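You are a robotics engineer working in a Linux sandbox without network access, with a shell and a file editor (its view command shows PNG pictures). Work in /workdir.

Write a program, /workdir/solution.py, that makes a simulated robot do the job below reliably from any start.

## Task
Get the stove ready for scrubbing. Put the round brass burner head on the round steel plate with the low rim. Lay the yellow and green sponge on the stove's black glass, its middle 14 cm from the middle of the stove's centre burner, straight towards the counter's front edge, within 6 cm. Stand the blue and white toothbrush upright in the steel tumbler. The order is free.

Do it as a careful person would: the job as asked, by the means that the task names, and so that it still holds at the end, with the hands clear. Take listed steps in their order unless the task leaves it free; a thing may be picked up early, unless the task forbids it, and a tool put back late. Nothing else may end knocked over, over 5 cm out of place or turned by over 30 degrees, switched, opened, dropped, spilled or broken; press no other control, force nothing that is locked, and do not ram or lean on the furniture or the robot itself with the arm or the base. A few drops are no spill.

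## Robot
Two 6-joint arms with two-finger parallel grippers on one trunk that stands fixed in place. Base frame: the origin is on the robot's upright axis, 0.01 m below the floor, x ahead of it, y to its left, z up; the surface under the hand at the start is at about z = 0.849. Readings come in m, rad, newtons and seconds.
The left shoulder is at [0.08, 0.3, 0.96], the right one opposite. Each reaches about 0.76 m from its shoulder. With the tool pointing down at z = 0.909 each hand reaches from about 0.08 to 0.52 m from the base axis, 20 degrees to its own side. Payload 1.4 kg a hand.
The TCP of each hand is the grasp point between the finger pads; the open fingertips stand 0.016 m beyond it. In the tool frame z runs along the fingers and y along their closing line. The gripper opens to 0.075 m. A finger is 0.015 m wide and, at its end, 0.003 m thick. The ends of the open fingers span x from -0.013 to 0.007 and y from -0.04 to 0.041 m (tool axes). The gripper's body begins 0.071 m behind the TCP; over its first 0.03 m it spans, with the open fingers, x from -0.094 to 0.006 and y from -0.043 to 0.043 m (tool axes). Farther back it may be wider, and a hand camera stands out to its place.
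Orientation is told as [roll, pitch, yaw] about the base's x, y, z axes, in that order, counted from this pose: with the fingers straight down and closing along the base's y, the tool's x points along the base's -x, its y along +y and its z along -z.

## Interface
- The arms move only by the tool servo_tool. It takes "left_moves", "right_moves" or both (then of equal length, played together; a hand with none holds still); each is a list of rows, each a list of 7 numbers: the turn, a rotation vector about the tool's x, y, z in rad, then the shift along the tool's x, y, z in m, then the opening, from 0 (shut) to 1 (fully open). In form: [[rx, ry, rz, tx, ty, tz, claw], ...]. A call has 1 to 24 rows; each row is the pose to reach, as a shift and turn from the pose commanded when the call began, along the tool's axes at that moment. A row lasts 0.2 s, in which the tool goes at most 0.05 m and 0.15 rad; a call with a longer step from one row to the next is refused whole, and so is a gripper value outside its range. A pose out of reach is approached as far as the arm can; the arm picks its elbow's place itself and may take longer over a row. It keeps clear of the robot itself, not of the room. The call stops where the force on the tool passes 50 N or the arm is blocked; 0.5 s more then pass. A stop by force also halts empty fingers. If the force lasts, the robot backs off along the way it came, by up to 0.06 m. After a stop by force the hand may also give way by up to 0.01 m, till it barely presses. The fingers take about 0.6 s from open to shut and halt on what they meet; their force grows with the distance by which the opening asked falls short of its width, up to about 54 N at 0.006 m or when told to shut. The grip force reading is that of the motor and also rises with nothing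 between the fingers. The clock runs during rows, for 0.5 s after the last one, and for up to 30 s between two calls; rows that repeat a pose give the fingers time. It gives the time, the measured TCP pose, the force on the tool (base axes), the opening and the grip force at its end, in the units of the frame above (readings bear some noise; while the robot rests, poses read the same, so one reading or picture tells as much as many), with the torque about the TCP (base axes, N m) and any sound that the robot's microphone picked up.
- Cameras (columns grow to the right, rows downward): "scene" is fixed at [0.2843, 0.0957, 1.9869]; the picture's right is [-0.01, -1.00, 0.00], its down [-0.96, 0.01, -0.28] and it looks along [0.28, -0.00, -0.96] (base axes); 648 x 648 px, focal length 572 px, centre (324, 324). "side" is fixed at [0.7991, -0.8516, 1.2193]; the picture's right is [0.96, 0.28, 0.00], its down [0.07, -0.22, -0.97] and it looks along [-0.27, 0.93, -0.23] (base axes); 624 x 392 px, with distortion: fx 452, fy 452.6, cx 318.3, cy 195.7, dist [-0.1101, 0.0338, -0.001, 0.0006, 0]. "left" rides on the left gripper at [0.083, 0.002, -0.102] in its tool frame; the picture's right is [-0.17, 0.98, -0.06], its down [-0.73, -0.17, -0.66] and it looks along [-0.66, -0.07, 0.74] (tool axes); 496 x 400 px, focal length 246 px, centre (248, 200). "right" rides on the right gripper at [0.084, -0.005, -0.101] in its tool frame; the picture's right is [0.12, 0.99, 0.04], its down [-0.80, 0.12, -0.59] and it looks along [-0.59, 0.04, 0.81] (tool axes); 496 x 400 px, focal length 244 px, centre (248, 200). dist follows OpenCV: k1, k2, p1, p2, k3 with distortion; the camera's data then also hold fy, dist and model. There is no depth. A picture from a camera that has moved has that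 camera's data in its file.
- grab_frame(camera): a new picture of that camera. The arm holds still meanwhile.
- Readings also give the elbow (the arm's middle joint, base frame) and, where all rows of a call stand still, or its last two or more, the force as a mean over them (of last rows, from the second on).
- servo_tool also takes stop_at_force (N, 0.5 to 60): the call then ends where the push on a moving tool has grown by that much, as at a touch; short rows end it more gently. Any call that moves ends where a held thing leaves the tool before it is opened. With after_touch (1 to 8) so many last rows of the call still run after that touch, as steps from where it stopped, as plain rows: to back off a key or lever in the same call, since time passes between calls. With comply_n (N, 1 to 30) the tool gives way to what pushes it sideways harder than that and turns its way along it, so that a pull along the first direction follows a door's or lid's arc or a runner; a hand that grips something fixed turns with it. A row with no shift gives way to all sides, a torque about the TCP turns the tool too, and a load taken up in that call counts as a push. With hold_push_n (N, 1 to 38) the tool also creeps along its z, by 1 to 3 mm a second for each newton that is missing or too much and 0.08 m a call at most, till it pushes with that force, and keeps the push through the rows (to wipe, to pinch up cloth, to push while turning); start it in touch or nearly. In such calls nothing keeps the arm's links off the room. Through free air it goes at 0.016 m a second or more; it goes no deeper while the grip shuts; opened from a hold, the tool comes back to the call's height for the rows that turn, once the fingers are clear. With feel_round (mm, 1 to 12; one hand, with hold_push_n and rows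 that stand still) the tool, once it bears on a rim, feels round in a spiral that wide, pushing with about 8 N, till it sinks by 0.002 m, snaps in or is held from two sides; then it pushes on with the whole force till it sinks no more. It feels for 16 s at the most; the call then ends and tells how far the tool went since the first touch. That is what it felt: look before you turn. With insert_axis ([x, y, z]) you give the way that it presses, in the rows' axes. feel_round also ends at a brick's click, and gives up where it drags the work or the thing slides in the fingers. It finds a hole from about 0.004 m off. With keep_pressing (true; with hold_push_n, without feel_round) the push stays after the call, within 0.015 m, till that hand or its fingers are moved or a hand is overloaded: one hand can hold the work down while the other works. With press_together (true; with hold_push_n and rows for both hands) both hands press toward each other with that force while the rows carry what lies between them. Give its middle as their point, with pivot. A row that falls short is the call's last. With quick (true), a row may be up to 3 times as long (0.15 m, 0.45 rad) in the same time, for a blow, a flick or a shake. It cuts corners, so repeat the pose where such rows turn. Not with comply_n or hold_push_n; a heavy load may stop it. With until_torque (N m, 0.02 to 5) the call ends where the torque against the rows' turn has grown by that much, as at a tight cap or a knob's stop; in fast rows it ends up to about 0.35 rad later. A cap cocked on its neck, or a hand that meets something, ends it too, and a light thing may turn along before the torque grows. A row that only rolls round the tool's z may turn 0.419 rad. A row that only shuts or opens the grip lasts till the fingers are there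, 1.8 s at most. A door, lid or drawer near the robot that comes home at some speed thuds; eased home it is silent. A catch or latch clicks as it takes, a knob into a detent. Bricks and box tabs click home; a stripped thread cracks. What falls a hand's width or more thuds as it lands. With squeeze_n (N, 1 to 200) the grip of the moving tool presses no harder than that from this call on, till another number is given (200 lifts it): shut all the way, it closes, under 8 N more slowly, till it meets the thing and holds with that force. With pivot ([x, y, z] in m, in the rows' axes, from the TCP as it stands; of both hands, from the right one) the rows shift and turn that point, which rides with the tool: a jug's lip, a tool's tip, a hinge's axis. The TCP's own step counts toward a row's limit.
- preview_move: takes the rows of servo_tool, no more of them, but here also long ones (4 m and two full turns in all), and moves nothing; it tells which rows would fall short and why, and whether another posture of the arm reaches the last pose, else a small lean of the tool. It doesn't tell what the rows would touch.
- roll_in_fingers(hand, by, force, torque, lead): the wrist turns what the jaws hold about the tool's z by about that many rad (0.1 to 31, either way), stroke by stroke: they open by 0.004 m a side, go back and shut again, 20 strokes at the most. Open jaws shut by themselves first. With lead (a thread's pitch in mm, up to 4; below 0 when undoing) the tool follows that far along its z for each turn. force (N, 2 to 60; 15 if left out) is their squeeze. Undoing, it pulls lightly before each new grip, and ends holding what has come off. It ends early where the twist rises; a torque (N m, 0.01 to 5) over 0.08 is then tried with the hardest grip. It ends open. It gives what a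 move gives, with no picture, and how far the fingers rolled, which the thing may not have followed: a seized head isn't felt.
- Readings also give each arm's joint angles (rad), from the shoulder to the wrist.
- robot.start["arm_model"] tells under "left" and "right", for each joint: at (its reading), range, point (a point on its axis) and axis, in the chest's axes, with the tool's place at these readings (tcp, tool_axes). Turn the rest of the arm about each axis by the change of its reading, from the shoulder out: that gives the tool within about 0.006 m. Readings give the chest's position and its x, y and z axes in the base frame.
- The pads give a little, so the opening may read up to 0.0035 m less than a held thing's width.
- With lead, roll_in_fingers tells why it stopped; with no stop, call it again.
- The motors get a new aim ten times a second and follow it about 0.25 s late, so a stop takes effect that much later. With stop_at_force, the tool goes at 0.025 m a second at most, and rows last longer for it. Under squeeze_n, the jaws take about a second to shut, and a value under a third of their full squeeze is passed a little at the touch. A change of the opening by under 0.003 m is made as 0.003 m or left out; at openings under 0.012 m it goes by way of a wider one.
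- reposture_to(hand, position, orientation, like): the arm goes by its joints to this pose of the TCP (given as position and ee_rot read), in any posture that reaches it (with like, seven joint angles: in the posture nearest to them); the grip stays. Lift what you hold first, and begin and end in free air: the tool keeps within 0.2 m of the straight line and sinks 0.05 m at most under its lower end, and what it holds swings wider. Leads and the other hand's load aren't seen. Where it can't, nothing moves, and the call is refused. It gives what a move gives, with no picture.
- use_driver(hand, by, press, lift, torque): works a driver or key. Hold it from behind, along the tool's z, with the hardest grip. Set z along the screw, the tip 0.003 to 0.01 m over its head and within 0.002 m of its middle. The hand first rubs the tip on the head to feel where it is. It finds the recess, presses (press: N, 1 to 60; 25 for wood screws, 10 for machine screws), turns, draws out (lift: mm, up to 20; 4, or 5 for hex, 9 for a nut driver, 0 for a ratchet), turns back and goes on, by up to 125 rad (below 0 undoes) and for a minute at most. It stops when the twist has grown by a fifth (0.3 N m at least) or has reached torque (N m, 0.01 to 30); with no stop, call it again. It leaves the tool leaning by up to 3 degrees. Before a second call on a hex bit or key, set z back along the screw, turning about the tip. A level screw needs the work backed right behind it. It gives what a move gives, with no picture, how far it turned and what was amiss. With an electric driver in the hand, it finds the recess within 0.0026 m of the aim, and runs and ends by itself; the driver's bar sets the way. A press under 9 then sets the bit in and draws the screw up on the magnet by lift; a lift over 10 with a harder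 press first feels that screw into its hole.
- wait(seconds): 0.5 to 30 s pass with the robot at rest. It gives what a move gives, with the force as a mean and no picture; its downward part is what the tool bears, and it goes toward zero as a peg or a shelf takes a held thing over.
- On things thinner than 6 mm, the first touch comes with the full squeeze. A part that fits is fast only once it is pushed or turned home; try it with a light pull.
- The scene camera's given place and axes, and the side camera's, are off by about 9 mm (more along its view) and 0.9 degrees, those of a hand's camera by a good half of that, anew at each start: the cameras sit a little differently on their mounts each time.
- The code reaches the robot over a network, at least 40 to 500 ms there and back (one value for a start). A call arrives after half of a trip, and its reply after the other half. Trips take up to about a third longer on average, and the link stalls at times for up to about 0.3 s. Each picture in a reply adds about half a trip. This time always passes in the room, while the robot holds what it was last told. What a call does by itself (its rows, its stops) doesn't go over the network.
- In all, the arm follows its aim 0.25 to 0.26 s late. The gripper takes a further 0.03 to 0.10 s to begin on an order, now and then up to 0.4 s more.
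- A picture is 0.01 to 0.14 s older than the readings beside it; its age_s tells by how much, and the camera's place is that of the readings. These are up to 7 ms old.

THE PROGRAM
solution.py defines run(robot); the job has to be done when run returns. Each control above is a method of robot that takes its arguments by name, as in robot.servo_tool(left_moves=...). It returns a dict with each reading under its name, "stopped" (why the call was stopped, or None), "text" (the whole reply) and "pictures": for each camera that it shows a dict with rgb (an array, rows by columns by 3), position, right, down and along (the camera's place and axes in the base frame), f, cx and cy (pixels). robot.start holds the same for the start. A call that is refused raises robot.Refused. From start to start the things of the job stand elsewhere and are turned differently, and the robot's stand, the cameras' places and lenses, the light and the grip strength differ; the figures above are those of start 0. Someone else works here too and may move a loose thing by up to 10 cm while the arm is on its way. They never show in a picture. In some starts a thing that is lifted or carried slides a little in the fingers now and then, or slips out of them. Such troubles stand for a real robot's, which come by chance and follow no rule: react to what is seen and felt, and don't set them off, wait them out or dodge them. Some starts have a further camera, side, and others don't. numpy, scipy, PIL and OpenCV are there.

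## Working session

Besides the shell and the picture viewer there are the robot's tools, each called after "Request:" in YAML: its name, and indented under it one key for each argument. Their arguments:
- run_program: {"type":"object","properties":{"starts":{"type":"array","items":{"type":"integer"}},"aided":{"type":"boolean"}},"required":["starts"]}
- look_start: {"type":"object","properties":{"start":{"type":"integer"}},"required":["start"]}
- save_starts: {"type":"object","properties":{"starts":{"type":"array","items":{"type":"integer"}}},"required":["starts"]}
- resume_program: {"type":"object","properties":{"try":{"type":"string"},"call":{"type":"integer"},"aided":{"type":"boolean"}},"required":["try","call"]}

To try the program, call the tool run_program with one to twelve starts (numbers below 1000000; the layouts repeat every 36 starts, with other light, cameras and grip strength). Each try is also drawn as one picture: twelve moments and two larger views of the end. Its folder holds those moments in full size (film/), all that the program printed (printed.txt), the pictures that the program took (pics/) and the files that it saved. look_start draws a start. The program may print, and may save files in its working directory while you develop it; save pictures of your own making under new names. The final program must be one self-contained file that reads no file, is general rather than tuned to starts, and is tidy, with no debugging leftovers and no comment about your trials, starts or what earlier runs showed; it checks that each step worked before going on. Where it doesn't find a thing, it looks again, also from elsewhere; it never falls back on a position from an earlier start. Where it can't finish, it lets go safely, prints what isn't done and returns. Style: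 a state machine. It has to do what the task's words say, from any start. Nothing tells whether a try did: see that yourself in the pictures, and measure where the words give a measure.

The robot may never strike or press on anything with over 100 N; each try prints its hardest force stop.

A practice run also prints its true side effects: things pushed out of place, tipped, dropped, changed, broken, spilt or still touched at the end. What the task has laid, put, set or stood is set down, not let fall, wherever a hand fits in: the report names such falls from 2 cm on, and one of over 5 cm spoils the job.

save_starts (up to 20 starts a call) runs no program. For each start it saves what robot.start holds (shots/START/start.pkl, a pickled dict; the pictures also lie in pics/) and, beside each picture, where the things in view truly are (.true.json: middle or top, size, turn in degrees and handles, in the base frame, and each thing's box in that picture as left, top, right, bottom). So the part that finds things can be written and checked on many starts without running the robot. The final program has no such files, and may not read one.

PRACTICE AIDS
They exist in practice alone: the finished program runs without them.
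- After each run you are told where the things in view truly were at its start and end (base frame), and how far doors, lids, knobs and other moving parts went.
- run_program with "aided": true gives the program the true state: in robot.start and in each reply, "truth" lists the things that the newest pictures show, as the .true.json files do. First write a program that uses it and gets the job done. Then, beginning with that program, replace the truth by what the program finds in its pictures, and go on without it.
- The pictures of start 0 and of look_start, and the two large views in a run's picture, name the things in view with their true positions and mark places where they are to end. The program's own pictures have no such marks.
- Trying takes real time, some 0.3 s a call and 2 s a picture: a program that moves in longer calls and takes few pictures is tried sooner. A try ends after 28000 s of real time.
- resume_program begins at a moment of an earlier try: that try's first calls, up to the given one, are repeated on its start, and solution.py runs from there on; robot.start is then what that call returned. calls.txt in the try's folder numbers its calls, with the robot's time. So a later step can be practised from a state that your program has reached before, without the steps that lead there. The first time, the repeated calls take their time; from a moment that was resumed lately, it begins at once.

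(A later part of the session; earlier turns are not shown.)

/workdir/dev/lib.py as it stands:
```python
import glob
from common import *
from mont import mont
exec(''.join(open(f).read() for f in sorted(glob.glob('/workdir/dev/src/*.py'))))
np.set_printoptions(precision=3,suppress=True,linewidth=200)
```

```bash
cd /workdir/dev && cat src/50_kitchen.py
```

```text
# The kitchen, and planning in it

class Kitchen:
    """What is known of the room: the counter's height and edge, the stove, the vessels and the things."""

    def __init__(self, arms):
        self.arms = arms
        self.counter = COUNTER_HEIGHT
        self.stove = self.edge = self.plate = self.tumbler = None
        self.head, self.sponge, self.brush = self.things = BurnerHead(self), Sponge(self), Toothbrush(self)

    def from_stove(self, points):
        return box_distance(local(self.stove, points)[..., :2], [STOVE_FRONT, -STOVE_SIDE], [STOVE_BACK, STOVE_SIDE])

    def on_stove(self, points):
        return self.from_stove(points) < 0

    def beside_stove(self, points):
        inward, sideways, _ = np.moveaxis(local(self.edge, points), -1, 0)
        return (inward > -0.01) & (inward < 0.55) & (np.abs(sideways) < 0.9) & ~self.on_stove(points)

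    def bare(self, points, margin=0.03):
        """Where there is only the counter's stone, with this much room round it."""
        bare = (local(self.edge, points)[..., 0] > margin) & (self.from_stove(points) > margin + 0.04)
        for middle, radius in ((self.plate, PLATE_RADIUS), (self.tumbler, TUMBLER_RADIUS)):
            if middle is not None:
                bare &= apart(points, middle) > radius + margin
        return bare

    def resting(self, pose):
        """The pose let down or raised on to the surface at its place."""
        place = origin(pose)
        on_plate = self.plate is not None and apart(place, self.plate) < PLATE_RADIUS
        return shift(UP * (self.counter + GLASS * self.on_stove(place) + PLATE_FLOOR * on_plate - place[2])) @ pose

    def sponge_goal(self):
        return origin(self.stove) - self.edge[:3, 0] * SPONGE_DISTANCE + UP * GLASS

    def find_vessel(self, picture, radius, rim, least):
        view = TopView(picture, self.counter + rim)
        discs = bright_discs(view, radius, self.beside_stove(view.points))
        for score, middle in discs:
            if score > least and colour_mask(view.rgb, "brass", 0.3)[apart(view.points, middle) < radius].mean() < 0.5:
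                return middle - UP * rim
        return None

    def distances(self, points, without):
        """From each point to the surfaces that things lie on, and to everything else but one thing."""
        stove = local(self.stove, points)
        surfaces = np.minimum(box_distance(local(self.edge, points), [-0.02, -3, -1], [3, 3, 0]),
                              box_distance(stove, [STOVE_FRONT, -STOVE_SIDE, -1], [STOVE_BACK, STOVE_SIDE, GLASS]))
        others = [box_distance(stove, [KNOB_FRONT, -0.09, 0.036], [0, 0.09, 0.083]),
                  box_distance(stove, [-0.05, -STOVE_SIDE, -1], [1, STOVE_SIDE, GLASS + 0.045]),
                  box_distance(points, [-0.08, -0.39, 0], [0.18, 0.39, 0.895]),
                  post_distance(points, np.array([-0.05, 0, 0]), 0.04, 3)]
        others += [post_distance(stove, np.array([-BURNER_SETBACK, side * BURNER_SPAN / 2, 0]), 0.045, GLASS + 0.02) for side in (-1, 1)]
        if self.plate is not None:
            surfaces = np.minimum(surfaces, post_distance(points, self.plate, PLATE_RADIUS, PLATE_FLOOR))
            others.append(np.hypot(apart(points, self.plate) - PLATE_RADIUS, np.maximum(points[..., 2] - self.counter - PLATE_RIM, 0)) - 0.003)
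        if self.tumbler is not None:
            others.append(post_distance(points, self.tumbler, TUMBLER_RADIUS + 0.002, TUMBLER_RIM))
            if self.brush.upright:
                others.append(post_distance(points, self.tumbler, 0.075, BRUSH_LENGTH))
        for thing in self.things:
            if thing is not without and thing.pose is not None:
                middles, radii = thing.balls[:, :3], thing.balls[:, 3:]
                others.append(box_distance(local(thing.pose, points), (middles - radii).min(0), (middles + radii).max(0)))
        return surfaces, np.min(others, 0)

    def clearance(self, arm, postures, opening, thing=None, grip=None, touching=False):
        """The least room round the arm in each posture.

        The thing doesn't count as an obstacle; with a grip it rides in the hand. Touching fingers may be on a surface.
        """
        middles, radii = arm.balls(postures, opening)
        shoulder, elbow, _, _, tool = arm.kinematics.chain(postures)
        hand = len(radii) - 5
        own = np.minimum(rod_distance(middles, shoulder, elbow), post_distance(middles, arm.kinematics.base, 0.01, 0.0)) - 0.045
        room = (own - radii)[..., :hand].min(-1)
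        if grip is not None:
            middles = np.concatenate([middles, carry(tool @ inverse(grip), thing.balls[:, :3])], -2)
            radii = np.concatenate([radii, thing.balls[:, 3]])
        surfaces, others = self.distances(middles, thing)
        surfaces[..., :2 * len(arm.FINGER)] += 0.03 * touching
        other = next(each for each in self.arms if each is not arm)
        *joints, _, other_tool = other.kinematics.chain(other.posture)
        joints += [origin(other_tool), origin(other_tool @ other.mount)]
        for a, b, radius in zip(joints, joints[1:], (0.05, 0.06, 0.1, 0.03)):
            others = np.minimum(others, rod_distance(middles, a, b) - radius)
        return np.minimum(room, (np.minimum(surfaces, others) - radii).min(-1))

    def strain(self, arm, poses, opening, thing=None, touching=False, wanted=0.025):
        """For each pose of the tool: 0 if easy, more near a joint's limit or an obstacle, infinite if impossible."""
        postures = arm.kinematics.posture(poses)
        margin = np.minimum(postures - arm.offsets - Kinematics.LOW - [0, 0, 0.25, 0, 0, 0], Kinematics.HIGH - postures + arm.offsets)
        possible = (margin.min(-1) > 0.06) & (postures[..., 2] > Kinematics.CRANK + 0.2)
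        strain = np.full(possible.shape, np.inf)
        chosen = postures[possible]
        if len(chosen):
            room = np.concatenate([self.clearance(arm, part, opening, thing, None, touching) for part in np.array_split(chosen, len(chosen) // 2000 + 1)])
            tight = np.where(room > wanted - 0.022, 4 * (np.maximum(wanted - room, 0) / 0.022) ** 2, np.inf)
            strain[possible] = tight + ((np.maximum(0.25 - margin[possible], 0) / 0.2) ** 2).sum(-1)
        return strain

    def visit_strain(self, arm, thing, poses, rise):
        """The strain of coming down on each of the poses from this far above it."""
        strain = self.strain(arm, poses, thing.claw, thing, True)
        possible = np.isfinite(strain)
        strain[possible] += 0.5 * self.strain(arm, shift(UP * rise) @ poses[possible], thing.claw, thing, True)
        return strain

    def best_target(self, arm, thing, grip):
        """(cost, pose of the tool) for setting the thing down in its place."""
        poses, costs = thing.targets(arm, grip)
        costs = costs + self.visit_strain(arm, thing, poses, thing.lift)
        return costs.min(), poses[costs.argmin()]

    def stopovers(self, thing):
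        """Poses on the free counter near the thing, in which it could be laid to be taken anew."""
        inward, sideways, heading = grid(np.arange(0.07, 0.28, 0.04), np.arange(-0.16, 0.17, 0.04), np.arange(12) * np.pi / 6)
        here = local(self.edge, origin(thing.pose))[1]
        poses = self.edge @ standing(np.c_[inward, here + sideways, 0 * inward], heading)
        points = carry(poses, thing.balls[:, :3])
        free = self.bare(points, 0.04).all(-1) & (self.distances(points, thing)[1].min(-1) > 0.04)
        return poses[free & (np.abs(here + sideways) < max(abs(here), STOVE_SIDE) + 0.01)]

    def plan(self, thing):
        """The cheapest way to bring the thing to its place, or first to a stopover; None if there is none."""
        grips, grip_costs = thing.grips()
        picks, finals, plans = {}, {}, []
        for arm in self.arms:
            picks[arm] = grip_costs + self.visit_strain(arm, thing, thing.facing(arm) @ grips, thing.rise)
            finals[arm] = np.array([self.best_target(arm, thing, grip)[0] if thing.relayable or pick < picks[arm].min() + 1.5 else np.inf
                                    for grip, pick in zip(grips, picks[arm])])
            costs = picks[arm] + finals[arm]
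            plans.append(Plan(costs.min(), arm, grips[costs.argmin()], None))
        least = min((final + grip_costs).min() for final in finals.values())
        stopovers = self.stopovers(thing) if thing.relayable and min(plan.cost for plan in plans) > least + STOPOVER_COST else []
        if len(stopovers):
            visits = {arm: self.visit_strain(arm, thing, stopovers[:, None] @ grips, thing.rise) for arm in self.arms}
            onward = np.min([(visits[arm] + grip_costs + finals[arm]).min(1) for arm in self.arms], 0)
            onward += STOPOVER_COST + 3 * apart(origin(stopovers), origin(thing.pose))
            for arm in self.arms:
                costs = picks[arm] + visits[arm] + onward[:, None]
                stop, grip = np.unravel_index(costs.argmin(), costs.shape)
                plans.append(Plan(costs.min(), arm, grips[grip], stopovers[stop]))
        best = min(plans, key=lambda plan: plan.cost - 0.3 * plan.arm.calibrated)
        return best if np.isfinite(best.cost) else None

    def viewpoint(self, arm, point, tool, opening, distance=0.19):
        """A pose, turned much like this one of the tool, whose camera has the point in the clear before the fingers."""
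        heading = arm.heading_to(point)
        swing, lean, nearer = grid([0.0, -0.4, 0.4], np.arange(-0.45, 1.0, 0.15), [0.0, 0.02, -0.03, -0.07, -0.12])
        turned = turn(2, heading + swing) @ turn(1, -lean) @ turn(2, -heading) @ shift(-origin(tool)) @ tool
        poses = shift(point) @ turned @ shift(-origin(arm.mount) - np.outer(distance - nearer, [-0.35, 0.0, 0.94]))
        costs = 0.5 * self.strain(arm, poses, opening, wanted=0.04) + 3 * np.abs(swing) + 2 * np.abs(lean) + 12 * np.abs(nearer)
        if np.isinf(costs.min()):
            raise Setback(f"the {arm.hand} hand can't get a view")
        return poses[costs.argmin()]

    def path(self, arm, goal, thing=None, grip=None):
        """Postures that lead to this pose with room to spare; a carried thing stays low over the counter."""
        ends = [arm.posture, arm.kinematics.posture(goal)]
        at_ends = self.clearance(arm, np.array(ends), arm.opening, thing, grip)

        def judge(starts, stops):
            postures = np.linspace(starts, stops, 25, axis=1)
            room = self.clearance(arm, postures, arm.opening, thing, grip)
            places = origin(arm.kinematics.pose(postures))
            length = np.linalg.norm(np.diff(places, axis=1), axis=-1).sum(1) + 0.08 * np.abs(stops - starts).max(1)
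            risk = 20 * (np.maximum(0.04 - room, 0) / 0.04) ** 2
            if grip is not None:
                risk += 60 * np.maximum(0.07 - local(self.edge, places)[..., 0], 0)
            possible = room.min(1) > min(0.012, at_ends.min() - 0.002)
            return np.where(possible, 0.02 + length * (1 + risk.mean(1)), np.inf), room.min(1), risk.mean(1)

        _, room, risk = judge(ends[0][None], ends[1][None])
        if room[0] > min(0.035, at_ends.min() - 0.001) and (risk[0] < 0.3 or np.abs(ends[0] - ends[1]).max() < 0.3):
            return ends[1:]
        nodes = list(ends)
        for share in (0.0, 0.35, 0.65, 1.0):
            posture = ends[0] + (ends[1] - ends[0]) * share
            pose = arm.kinematics.pose(posture)
            for out, up in ((0, 0.04), (0, 0.09), (0, 0.16), (0, 0.24), (-0.06, 0.02), (-0.12, 0.06), (0.07, 0.05)):
                leaned = turn(2, posture[0]) @ turn(1, -np.arange(0, 0.9, 0.1)) @ turn(2, -posture[0]) @ shift(-origin(pose)) @ pose
                poses = shift(origin(pose) + level(posture[0]) * out + UP * up) @ leaned
                possible = np.isfinite(self.strain(arm, poses, arm.opening, thing))
                nodes += list(arm.kinematics.posture(poses[possible][:1]))
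        nodes, pairs = np.array(nodes), np.triu_indices(len(nodes), 1)
        graph = np.zeros((len(nodes), len(nodes)))
        graph[pairs] = judge(nodes[pairs[0]], nodes[pairs[1]])[0]
        costs, following = dijkstra(graph, directed=False, indices=1, return_predecessors=True)
        if np.isinf(costs[0]):
            raise Setback(f"the {arm.hand} arm has no clear way")
        route = [following[0]]
        while route[-1] != 1:
            route.append(following[route[-1]])
        return list(nodes[route])


Plan = namedtuple("Plan", "cost arm grip stopover")
STOPOVER_COST = 2.0
```

```bash
cd /workdir/dev && cat src/60_job.py; cat debug.py build.sh t.py common.py
```

```text
# The job

class Job:
    """The state machine. Each state is a method that returns the next state; a Setback leads to recover."""

    TRIES, STEPS = 8, 400

    def __init__(self, robot):
        self.robot = robot
        self.arms = [Arm(robot, "left"), Arm(robot, "right")]
        self.kitchen = Kitchen(self.arms)
        self.scene_fix, self.ties, self.heights = np.eye(4), [], []
        self.thing = self.plan = self.arm = self.grip = self.target = None
        self.setbacks, self.given_up = Counter(), set()

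    def run(self):
        state = self.raise_hands
        for _ in range(self.STEPS):
            try:
                state = state()
            except (Setback, self.robot.Refused) as setback:
                print("Setback:", setback)
                self.setbacks[self.thing] += 1
                state = self.recover if self.setbacks[self.thing] < self.TRIES + 3 else None
            if state is None:
                break
        self.report()

    # States

    def raise_hands(self):
        """Both hands go straight up, leaning no more than the wrists need."""
        for arm in self.arms:
            heading, start, waypoints = arm.posture[0], arm.pose, []
            leaned = turn(2, heading) @ turn(1, -np.arange(0, 1.3, 0.02)) @ turn(2, -heading) @ shift(-origin(start)) @ start
            for height in np.linspace(start[2, 3], max(start[2, 3], COUNTER_HEIGHT + 0.22), 7)[1:]:
                postures = arm.kinematics.posture(shift([*origin(start)[:2], height]) @ leaned)
                waypoints.append(postures[np.argmax((postures[:, 3] < 1.45) & (postures[:, 2] > 0.6))])
            arm.follow(waypoints)
            arm.command_known = False
            arm.restate_command()
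        return self.map_room

    def map_room(self):
        for swing in (0.0, 0.0, 0.6, 1.2):
            if swing:
                for arm in self.arms:
                    arm.follow([arm.kinematics.posture(self.rest_pose(arm, swing))])
            if self.find_fixtures(self.scene()):
                return self.survey
        print("The stove or the counter's edge is not to be seen.")
        return None

    def survey(self):
        """With the arms out of the way, finds everything anew and chooses what to do next."""
        for arm in self.arms:
            self.park(arm)
        self.find_all(self.scene())
        self.given_up |= {thing for thing in self.kitchen.things if self.setbacks[thing] >= self.TRIES}
        for self.thing in self.kitchen.things:
            if self.thing not in self.given_up and not self.is_done(self.thing):
                return self.search if self.missing() else self.choose
        return None

    def search(self):
        """Looks again for what is missing: from above, then with the hand cameras along the counter."""
        kitchen = self.kitchen
        self.find_all(self.scene(), only_missing=True)
        for arm in self.arms:
            spots = carry(kitchen.edge, np.array([[x, y, 0.0] for y in np.arange(-0.8, 0.5, 0.16) for x in (0.12, 0.3)]))
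            for spot in spots[apart(spots, arm.kinematics.base) < 0.65]:
                if not self.missing():
                    return self.choose
                self.calibrate(arm)
                try:
                    self.view(arm, origin(kitchen.resting(shift(spot))), pointing(arm.heading_to(spot), 0.1), 0.3)
                except Setback:
                    continue
                self.find_all(arm.look(), only_missing=True)
            self.park(arm)
        if not self.missing():
            return self.choose
        print(f"The {self.thing.name} or its place is not to be found.")
        self.given_up.add(self.thing)
        return self.survey

    def choose(self):
        self.plan = self.kitchen.plan(self.thing)
        arm = self.plan.arm if self.plan else min(self.arms, key=lambda each: apart(each.kinematics.base, origin(self.thing.pose)))
        if self.arm not in (None, arm):
            self.park(self.arm)
        self.arm = arm
        if not arm.calibrated:
            self.calibrate(arm)
            return self.survey
        if self.plan is None:
            raise Setback(f"no grip brings the {self.thing.name} to its place")
        return self.approach

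    def approach(self):
        """Takes a close look; if the thing isn't where it was thought to be, the plan is made again."""
        arm, thing = self.arm, self.thing
        believed, grasp = thing.facing(arm), thing.facing(arm) @ self.plan.grip
        arm.set_claw(FULL_OPENING)
        self.view(arm, carry(thing.pose, thing.model).mean(0), grasp)
        if not thing.aim(arm.look()):
            raise Setback(f"the {thing.name} is not where it was seen")
        change = inverse(believed) @ thing.facing(arm)
        return self.choose if np.linalg.norm(origin(change)) > 0.01 or np.linalg.norm(rotation_of(change)) > 0.12 else self.align

    def align(self):
        """Hovers over the thing until the picture shows it squarely under the fingers."""
        arm, thing = self.arm, self.thing
        arm.set_claw(thing.claw)
        self.go(arm, self.hover(), thing)
        for _ in range(5):
            believed = self.hover()
            arm.settle(believed, thing.across)
            if not thing.aim(arm.look()):
                raise Setback(f"the {thing.name} is gone from under the hand")
            if np.linalg.norm(origin(believed) - origin(self.hover())) > 0.015:
                return self.choose
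            miss = inverse(arm.pose) @ self.hover()
            if abs(miss[1, 3]) < 1.5 * thing.across and np.linalg.norm(origin(miss)) < 0.007 and np.linalg.norm(rotation_of(miss)) < 0.06:
                return self.grasp
        raise Setback(f"the hand doesn't come to rest over the {thing.name}")

    def grasp(self):
        arm, thing = self.arm, self.thing
        short = arm.touch_down(thing.facing(arm) @ self.plan.grip, -0.002 if thing is self.kitchen.sponge else 0.008)
        if short > 0.008:
            raise Setback(f"the fingers don't get down beside the {thing.name}")
        arm.set_claw(0.0, thing.squeeze, rows=3)
        if not thing.widths[0] < arm.opening < thing.widths[1]:
            arm.set_claw(thing.claw)
            raise Setback(f"the fingers missed the {thing.name}")
        self.grip = self.plan.grip
        self.rise(arm, thing.rise, 0.3)
        self.check_hold()
        return self.transport

    def transport(self):
        """Carries the thing over its place, as that is seen after the way there."""
        arm, thing, kitchen = self.arm, self.thing, self.kitchen
        if self.plan.stopover is not None:
            self.target = self.plan.stopover @ self.grip
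            self.go(arm, shift(UP * thing.rise) @ self.target, thing)
            return self.set_down
        if thing is kitchen.brush:
            self.sight_tumbler()
        self.go(arm, shift(UP * thing.lift) @ self.choose_target(), thing)
        self.check_hold()
        return self.set_down

    def set_down(self):
        arm, thing = self.arm, self.thing
        final = self.plan.stopover is None
        arm.settle(shift(UP * (thing.lift if final else thing.rise)) @ self.target, 0.003)
        arm.touch_down(self.target, 0.012)
        self.grip = None
        arm.set_claw(thing.claw, rows=3)
        thing.pose = None
        if final and thing is self.kitchen.brush:
            arm.follow(arm.kinematics.posture(arm.pose @ shift(np.outer([0.04, 0.08, 0.12], -UP))), 0.5)
            thing.upright = True
        else:
            self.rise(arm, thing.rise + 0.01, 0.4)
        return self.survey

    def recover(self):
        """Gets the hand into free air; a thing that it still holds goes on to its place."""
        arm = self.arm
        if arm is None:
            return self.raise_hands
        if self.grip is not None:
            arm.play([arm.command] * 3)
            if arm.opening < self.thing.widths[0]:
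                self.grip = None
        self.rise(arm, 0.04, 0.5)
        arm.restate_command()
        return self.survey if self.grip is None else self.transport

    def report(self):
        for thing in self.kitchen.things:
            print(f"The {thing.name} is {'' if self.is_done(thing) else 'NOT '}{thing.place}.")

    # Seeing

    def scene(self):
        shot = self.robot.grab_frame(camera="scene")["pictures"]["scene"]
        return Picture(shot, camera_pose(shot) @ self.scene_fix)

    def find_fixtures(self, picture):
        stove = find_stove(picture, self.kitchen.counter)
        edge = None if stove is None else find_counter_edge(picture, stove)
        if edge is not None:
            self.kitchen.stove, self.kitchen.edge = stove, edge
        return edge is not None

    def find_all(self, picture, only_missing=False):
        kitchen = self.kitchen
        if kitchen.plate is None or not only_missing:
            kitchen.plate = kitchen.find_vessel(picture, PLATE_RADIUS, PLATE_RIM, 0.45)
        if kitchen.tumbler is None or not only_missing:
            kitchen.tumbler = kitchen.find_vessel(picture, TUMBLER_RADIUS, TUMBLER_RIM, 0.6)
        for thing in kitchen.things:
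            if thing.pose is None or not only_missing:
                thing.find(picture)

    def missing(self):
        kitchen = self.kitchen
        vessel = {kitchen.head: kitchen.plate, kitchen.sponge: kitchen.stove, kitchen.brush: kitchen.tumbler}[self.thing]
        return self.thing.pose is None or vessel is None

    def is_done(self, thing):
        return (thing.pose is not None or thing is self.kitchen.brush) and thing.done()

    def sight_tumbler(self):
        arm, kitchen = self.arm, self.kitchen
        self.view(arm, kitchen.tumbler + UP * TUMBLER_RIM, pointing(arm.heading_to(kitchen.tumbler), 0.2), 0.21)
        view = TopView(arm.look(), kitchen.counter + TUMBLER_RIM, kitchen.tumbler, 0.17, 0.001)
        discs = bright_discs(view, TUMBLER_RADIUS)
        if not discs or discs[0][0] < 0.4:
            raise Setback("the tumbler is not where it was seen")
        kitchen.tumbler = discs[0][1] - UP * TUMBLER_RIM

    def calibrate(self, arm):
        """Finds the arm's joint offsets, its camera's mount and the counter's height, and ties the scene camera in."""
        if arm.calibrated:
            return
        kitchen, kinematics = self.kitchen, arm.kinematics
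        self.park(arm)
        scene = self.scene()
        arm.set_claw(FULL_OPENING)
        inward = heading_of(kitchen.edge[:3, 0])
        for swing, tilt in ((0.0, 1.0), (0.3, 0.9), (-0.3, 1.1)):
            self.go(arm, shift(kinematics.base + level(inward + swing) * 0.4 + UP * 0.16) @ pointing(inward + swing, tilt))
            picture = arm.look()
            tips = find_fingertips(picture, picture.project(FINGERTIPS, arm.mount))
            if tips is not None:
                break
        pictures, readings = [], []
        for pose in self.calibration_poses(arm):
            self.go(arm, pose)
            pictures.append(arm.look())
            readings.append(arm.reading)
        matches = speckle_matches(pictures, kitchen.counter, kitchen.bare)
        if tips is None or len(matches) < 5:
            raise Setback(f"the {arm.hand} camera shows too little to be calibrated")
        readings = np.array(readings)

        def misfits(p):
            tools, mount = kinematics.pose(readings + p[:6]), arm.told_mount @ motion(p[6:9], p[9:12])
            cameras = tools @ mount
            rows = [(picture.project(picture.on_plane(a, COUNTER_HEIGHT + p[12], cameras[i]), cameras[j]) - b) / 4 for i, j, a, b in matches]
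            rows.append((picture.project(FINGERTIPS, mount) - tips) / 0.5)
            rows.append((origin(tools) - origin(kinematics.pose(readings))).mean(0) / 0.003)
            return np.concatenate([row.ravel() for row in rows])

        fit = robust_fit(misfits, [0.03] * 6 + [0.007] * 3 + [0.004] * 3 + [0.02])
        arm.offsets, arm.mount, arm.calibrated = fit[:6], arm.told_mount @ motion(fit[6:9], fit[9:12]), True
        kitchen.counter = COUNTER_HEIGHT + fit[12]
        for picture, reading in zip(pictures, readings):
            picture.pose = kinematics.pose(reading + arm.offsets) @ arm.mount
        self.ties += speckle_ties(scene, pictures, kitchen.counter, kitchen.bare)
        if self.ties:
            points, pixels = map(np.array, zip(*self.ties))
            told = scene.pose @ inverse(self.scene_fix)
            fit = robust_fit(lambda p: (scene.project(points, told @ motion(p[:3], p[3:])) - pixels).ravel() / 4, [0.012] * 3 + [0.008, 0.008, 0.015])
            self.scene_fix = motion(fit[:3], fit[3:])
            scene.pose = told @ self.scene_fix
        self.find_fixtures(scene)

    def calibration_poses(self, arm):
        """Shifted, rolled and tilted views of the widest bare part of the counter in easy reach."""
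        kitchen, best = self.kitchen, (-np.inf, [])
        out, side, up, swing, tilt = np.array([[0.05, 0.0, 0.19, 0.0, 0.5], [0.0, 0.05, 0.16, 0.0, 0.2], [0.0, 0.02, 0.14, -0.7, 0.1], [0.0, 0.0, 0.11, 0.0, 0.05],
                                               [0.0, -0.02, 0.14, 0.7, 0.1], [0.0, -0.05, 0.16, 0.0, 0.2], [-0.04, 0.0, 0.17, 0.0, 0.15]]).T
        for reach, heading in itertools.product((0.34, 0.38, 0.42, 0.45), heading_of(kitchen.edge[:3, 0]) + np.arange(-0.9, 1.0, 0.15)):
            spot = standing([*(arm.kinematics.base + level(heading) * reach)[:2], kitchen.counter], heading)
            poses = spot @ shift(np.c_[out, side, up]) @ pointing(swing, tilt)
            poses = poses[np.isfinite(kitchen.strain(arm, poses, FULL_OPENING, wanted=0.06))]
            seen = carry(spot, np.array([[x, y, 0.0] for x in np.linspace(-0.05, 0.15, 9) for y in np.linspace(-0.15, 0.15, 9)]))
            score = kitchen.bare(seen).mean() + 0.15 * len(poses) - 0.3 * apart(origin(spot), origin(kitchen.stove))
            best = max(best, (score, poses), key=lambda each: each[0])
        return best[1]

    # Moving

    def go(self, arm, pose, thing=None):
        grip = self.grip if arm is self.arm else None
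        arm.follow(self.kitchen.path(arm, pose, thing if grip is None else self.thing, grip), 1.0 if grip is None else 0.7)

    def view(self, arm, point, tool, distance=0.19):
        self.go(arm, self.kitchen.viewpoint(arm, point, tool, arm.opening, distance))

    def rise(self, arm, height, pace):
        """Straight up, drawing back as far as the reach demands."""
        back = np.outer(np.arange(0, 0.08, 0.004), -level(arm.posture[0]))
        waypoints = []
        for share in (0.3, 0.6, 1.0):
            postures = arm.kinematics.posture(shift(back + UP * height * share) @ arm.pose)
            readings = postures - arm.offsets
            waypoints += list(postures[((readings > Kinematics.LOW + [0.03, 0.03, 0.25, 0.03, 0.03, 0.03]) & (readings < Kinematics.HIGH - 0.03)).all(1)][:1])
        if waypoints:
            arm.follow(waypoints, pace)

    def rest_pose(self, arm, swing):
        heading = swing * np.sign(arm.kinematics.base[1])
        return shift(arm.kinematics.base + level(heading) * 0.27 + UP * 0.1) @ pointing(heading, 0.3)

    def park(self, arm):
        """Folds the arm and swings it to its own side until it is off the counter."""
        poses = [self.rest_pose(arm, swing) for swing in np.arange(-0.2, 1.5, 0.1)]
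        pose = min(poses, key=lambda each: max(local(self.kitchen.edge, origin(each))[0], -0.18))
        if np.linalg.norm(origin(pose) - origin(arm.pose)) > 0.04:
            self.go(arm, pose)

    def hover(self):
        return shift(UP * self.thing.rise) @ self.thing.facing(self.arm) @ self.plan.grip

    def choose_target(self):
        cost, self.target = self.kitchen.best_target(self.arm, self.thing, self.grip)
        if np.isinf(cost):
            raise Setback(f"the place of the {self.thing.name} can't be reached with this grip")
        return self.target

    def check_hold(self):
        if self.arm.opening < self.thing.widths[0]:
            raise Setback(f"the {self.thing.name} slipped out")
        self.seen_grip = self.thing.held_grip(self.arm.look(), self.arm.pose, self.grip)


def run(robot):
    Job(robot).run()


# ---- development wrapper (not part of the final program) ----
import pickle, time, traceback
np.set_printoptions(precision=1, suppress=True, linewidth=220)
_T, _LOG, _S = {}, [], {"state": "", "n": 0, "t": 0}
_N = {"burner head": "small burner head", "sponge": "sponge", "toothbrush": "old toothbrush"}
_MID = {"burner head": 0.012, "sponge": 0.0165, "toothbrush": 0.0085}


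class _Robot:
    def __init__(self, robot):
        self._r, self.start, self.Refused = robot, robot.start, robot.Refused
        self._truth(robot.start)

    def _truth(self, r):
        t = r.get("truth") or []
        for x in (t if isinstance(t, list) else t["things"]):
            old = _T.get(x["name"])
            if old and x["name"] in ("steel plate", "steel tumbler", *_N.values()) and np.linalg.norm(np.subtract(old["centre"], x["centre"])) > 0.004 and _S["state"] not in ("grasp", "transport", "set_down"):
                print("   ~moved", x["name"], old["centre"], x["centre"], "call", _S["n"])
            _T[x["name"]] = x

    def __getattr__(self, name):
        def call(**kw):
            r = getattr(self._r, name)(**kw)
            _S["n"] += 1; _S["t"] = r.get("t", _S["t"])
            self._truth(r)
            extra = [l for l in r["text"].split("\n") if l.split(":")[0] not in self.start and "allow a turn" not in l and l != "taken"]
            if extra or r["stopped"]: print("   !call", _S["n"], name, r["stopped"], extra)
            if _S.get("trace") and name == "servo_tool":
                h = "left" if "left_moves" in kw else "right"
                _S["trace"].append("%.1f/%.0f" % (r[h + "_position"][2] * 1000, r[h + "_contact_force"][2]))
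            return r
        return call


def _wrap(cls, name, after=None, before=None):
    f = getattr(cls, name) if cls else globals()[name]
    def g(*a, **k):
        if before: before(*a, **k)
        r = f(*a, **k)
        if after:
            try: after(r, *a, **k)
            except Exception: traceback.print_exc()
        return r
    g.__name__ = name
    if cls: setattr(cls, name, g)
    else: globals()[name] = g


def _err(thing, pose=None):
    pose = thing.pose if pose is None else pose
    if pose is None: return "None"
    p = origin(pose @ shift(UP * _MID[thing.name])); t = _T.get(_N[thing.name])
    if t is None: return "at %s h%.0f" % (p * 1000, np.degrees(heading_of(pose[:3, 0])))
    s = "err %s" % ((p - t["centre"]) * 1000)
    if thing.name == "toothbrush": s += " yaw %.0f" % np.degrees(wrap(heading_of(pose[:3, 0]) - np.radians(t["yaw"])))
    if t.get("tilt"): s += " tilt %s/%.0f" % (t["tilt"], np.degrees(np.arccos(np.clip(pose[2, 2], -1, 1))))
    return s


def _verr(p, n):
    return None if p is None else ((p - (_T[n]["centre"] if n in _T else 0))[:2] * 1000)


def _state(n):
    def before(job):
        _S["state"] = n; print("%s [call %d t %.0f cpu %.0f]" % (n.upper(), _S["n"], _S["t"], time.process_time()))
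    return before


def _keep(p, cam, tool=None):
    job = _S["job"]
    _LOG.append(dict(n=_S["n"], state=_S["state"], cam=cam, pose=p.pose, tool=tool, thing=job.thing and job.thing.name, believed=job.thing and job.thing.pose, grip=job.grip,
                     hidden=np.packbits(p.hidden), truth=dict(_T), counter=job.kitchen.counter, tumbler=job.kitchen.tumbler, stove=job.kitchen.stove, edge=job.kitchen.edge, plate=job.kitchen.plate,
                     png=cv2.imencode(".png", _S["shot"]["rgb"])[1], f=p.focal, c=p.centre + .5))


for _n in ("raise_hands", "map_room", "survey", "search", "choose", "approach", "align", "grasp", "transport", "set_down", "recover", "inspect", "let_go", "withdraw", "calibrate_arm"):
    if hasattr(Job, _n): _wrap(Job, _n, before=_state(_n))
_wrap(Picture, "__init__", before=lambda p, shot, pose: _S.update(shot=shot))
_wrap(Arm, "look", lambda p, a: _keep(p, a.hand, a.pose))
_wrap(Job, "scene", lambda p, j: _keep(p, "scene"))
_wrap(Job, "find_all", lambda r, j, *a, **k: print("   found plate", _verr(j.kitchen.plate, "steel plate"), "tumbler", _verr(j.kitchen.tumbler, "steel tumbler"), *["| %s %s" % (t.name[:6], _err(t)) for t in j.kitchen.things]))
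_wrap(Job, "calibrate", lambda r, j, a: print("   calib", a.hand, np.degrees(a.offsets), "mount", (origin(a.mount) - origin(a.told_mount)) * 1000, "counter %.4f" % j.kitchen.counter, _T.get("gas stove", {}).get("foot_top_z"), "ties", len(j.ties),
      "stove", _verr(origin(j.kitchen.stove @ shift([-.034, 0, 0])), "gas stove"), "goal", j.kitchen.sponge_goal() * 1000, "edge %.1f" % np.degrees(heading_of(j.kitchen.edge[:3, 0]))))
_wrap(None, "speckle_matches", lambda r, p, *a: print("   matches", len(r), "of", len(p), "pictures"))
_wrap(None, "fit_outline", lambda r, *a, **k: _S.update(misfit=r[1], scale=np.nan if r[0] is None else np.linalg.norm(r[0][:3, 0])))
_wrap(Thing, "aim", lambda r, t, p: print("   aim", r, "misfit %.2f scale %.3f" % (_S["misfit"], _S["scale"]), _err(t)))
_wrap(Thing, "held_grip", lambda r, t, p, tool, grip: print("   held misfit %.2f scale %.3f open %.4f" % (_S["misfit"], _S["scale"], _S["job"].arm.opening), "seen", _err(t, tool @ inverse(r)), "| assumed", _err(t, tool @ inverse(grip)), "| swing %.0f" % np.degrees(rotation_of(inverse(r) @ grip)[1]), "slide", origin(inverse(r) @ grip) * 1000))
_wrap(Kitchen, "plan", lambda r, k, t: print("   plan", t.name, r and ("cost %.2f" % r.cost, r.arm.hand, "tilt %.0f" % np.degrees(tilt_of(r.grip)), "x %.3f" % r.grip[0, 3], "q", np.degrees(r.arm.kinematics.posture(t.facing(r.arm) @ r.grip)).round(), "stop", None if r.stopover is None else origin(r.stopover) * 1000)))
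_wrap(Job, "choose_target", lambda r, j: print("   target", origin(r) * 1000, "tilt %.0f" % np.degrees(tilt_of(r)), "q", np.degrees(j.arm.kinematics.posture(r)).round(), "room %.3f" % j.kitchen.clearance(j.arm, j.arm.kinematics.posture(r), j.thing.claw, j.thing, None, True)))
_wrap(Job, "sight_tumbler", lambda r, j: print("   tumbler", _verr(j.kitchen.tumbler, "steel tumbler"), _S["discs"]))
_wrap(None, "bright_discs", lambda r, *a: _S.update(discs=["%.2f" % d[0] for d in r[:2]]))
_wrap(Arm, "settle", lambda r, a, pose, *x: print("   settle", _S["n"] - _S["n0"], "miss", origin(inverse(a.pose) @ pose) * 1000), lambda *a: _S.update(n0=_S["n"]))
_wrap(Arm, "touch_down", lambda r, a, pose, *x: (print("   touch %.1f" % (r * 1000), "miss", origin(inverse(a.pose) @ pose) * 1000, *_S["trace"]), _S.update(trace=None)), lambda *a: _S.update(trace=["z:"]))


def run(robot):
    job = _S["job"] = Job(_Robot(robot))
    try:
        job.run()
    except Exception:
        print(traceback.format_exc())
    pickle.dump(_LOG, open("log.pkl", "wb"))
#!/bin/bash
cd /workdir/dev
cat src/*.py > ../solution.py
if [ "$1" = dev ]; then cat debug.py >> ../solution.py; cat >> ../solution.py <<'F'


_run = run
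def run(robot):
    import contextlib, io
    out = io.StringIO()
    try:
        with contextlib.redirect_stdout(out), contextlib.redirect_stderr(out): _run(robot)
    finally:
        open("trace.txt", "w").write(out.getvalue())
        print(*[l[:150] for l in out.getvalue().split("\n") if l.startswith(("Setback", "Traceback")) or "NOT" in l][:8], sep="\n")
F
fi
python3 -m py_compile ../solution.py
from lib import *
import time,sys
class R:
    def __init__(s,d): s.start=d
def world(s):
    d,T=load(s); j=Job(R(d)); k=j.kitchen; h=k.counter=T['gas stove']['foot_top_z'][0]
    sh=d['pictures']['scene']; j.find_fixtures(Picture(sh,camera_pose(sh)))
    at=lambda n,z=0: np.array([*T[n]['centre'][:2],h+z]); thd=np.radians(T['gas stove']['yaw']+90)
    st=standing(at('gas stove')+level(thd)*.034,thd); k.edge=shift(origin(st)-origin(k.stove))@k.edge; k.stove=st
    k.plate,k.tumbler=at('steel plate'),at('steel tumbler'); k.head.pose=standing(at('small burner head',.1))
    c=np.array(T['sponge']['corners']); e=max(c[0]-c[1],c[1]-c[2],key=lambda v:np.hypot(*v[:2])); k.sponge.pose=standing(at('sponge'),heading_of(e))
    k.brush.pose=standing(at('old toothbrush'),np.radians(T['old toothbrush']['yaw']))
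    for a in j.arms:
        poses=[j.rest_pose(a,sw) for sw in np.arange(-.2,1.5,.1)]; a.reading=a.kinematics.posture(min(poses,key=lambda e:max(local(k.edge,origin(e))[0],-.18)))
    return j,k
if __name__=='__main__':
  for s in range(int(sys.argv[1]),36,2):
    j,k=world(s); o=[]; t0=time.time()
    for t in k.things:
        for leg in range(3):
            p=k.plan(t)
            if p is None: o.append(t.name[:2]+' NONE'); break
            if p.stopover is not None: o.append('relay%.1f'%p.cost); t.pose=p.stopover; continue
            c,tg=k.best_target(p.arm,t,p.grip); o.append('%s %s %.1f %.0f>%.0f'%(t.name[:2],p.arm.hand[0],p.cost,np.degrees(tilt_of(p.grip)),np.degrees(tilt_of(tg))))
            t.pose=k.resting(standing(origin(tg@inverse(p.grip)@shift(UP*.016))))
            if t is k.sponge: o.append('d%.0f'%(1000*apart(origin(t.pose),k.sponge_goal())))
            break
        o.append('|')
    print(s,*o,'%.0fs'%(time.time()-t0),flush=True)
import json,pickle,glob,os,numpy as np
def load(s):
    d=pickle.load(open(f'/workdir/shots/{s}/start.pkl','rb'))
    T={}
    for f in sorted(glob.glob(f'/workdir/shots/{s}/pics/*.true.json')):
        for t in json.load(open(f))['things']:
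            T.setdefault(t['name'],t)
    return d,T
```

View /workdir/start0/pics/000_scene.png

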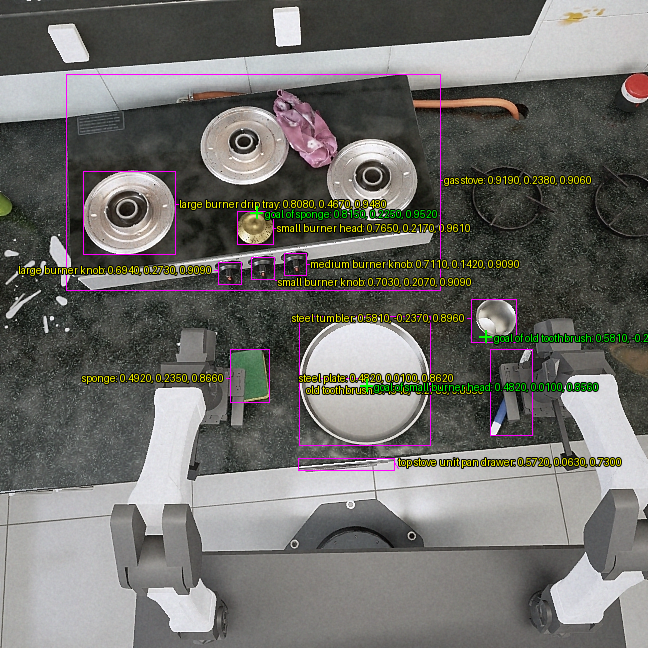

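```bash
cd /workdir/dev && ./build.sh dev && ls ../runs
```

```text
003_start0
004_start0
004_start12
005_start12
005_start16
```

Request:
run_program:
  starts: [0]
  aided: true

```text
start 0: the program ran to its end; ended at 311 s after 189 calls; force stops 0; side effects: none; picture: runs/006_start0/film.png
truly, at the start (base frame, m): small burner head middle [0.765, 0.217, 0.961], turned -83.0 degrees; steel plate middle [0.482, 0.01, 0.862], turned 65.0 degrees; sponge middle [0.492, 0.235, 0.866]; gas stove middle [0.919, 0.238, 0.906], turned -83.0 degrees; old toothbrush middle [0.454, -0.278, 0.858], turned -28.0 degrees; steel tumbler middle [0.581, -0.237, 0.896], turned -150.0 degrees; large burner knob middle [0.694, 0.273, 0.909], turned to 0.0 degrees (shut 0.0, open 170.0); small burner knob middle [0.703, 0.207, 0.909], turned to 0.0 degrees (shut 0.0, open 170.0); top stove unit pan drawer middle [0.572, 0.063, 0.73], slid to 0.0 (shut 0.0, open 0.475); medium burner knob middle [0.711, 0.142, 0.909], turned to 0.0 degrees (shut 0.0, open 170.0); large burner drip tray middle [0.808, 0.467, 0.948], turned -83.0 degrees
truly, at the end (base frame, m): small burner head middle [0.468, 0.021, 0.865], turned -108.0 degrees; steel plate middle [0.482, 0.01, 0.862], turned 65.0 degrees; sponge middle [0.492, 0.235, 0.866]; gas stove middle [0.919, 0.238, 0.906], turned -83.0 degrees; old toothbrush middle [0.609, -0.229, 0.94], turned 17.0 degrees; steel tumbler middle [0.589, -0.236, 0.896], turned -151.0 degrees
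truly, parts that move: large burner knob turns from 0 (shut) to 170 (open) degrees: 0 at the start, 0 to 0 on the way, 0 at the end; small burner knob turns from 0 (shut) to 170 (open) degrees: 0 at the start, 0 to 0 on the way, 0 at the end; top stove unit pan drawer slides from 0 (shut) to 475 (open) mm: 0 at the start, 0 to 0 on the way, 0 at the end; medium burner knob turns from 0 (shut) to 170 (open) degrees: 0 at the start, 0 to 0 on the way, 0 at the end; middle stove unit pan drawer slides from 0 (shut) to 475 (open) mm: 0 at the start, 0 to 0 on the way, 0 at the end
Setback: the sponge is not where it was seen
Setback: the sponge is not where it was seen
Setback: the sponge is not where it was seen
Setback: the sponge is not where it was seen
Setback: the sponge is not where it was seen
Setback: the sponge is not where it was seen
Setback: the sponge is not where it was seen
Setback: the sponge is not where it was seen
```

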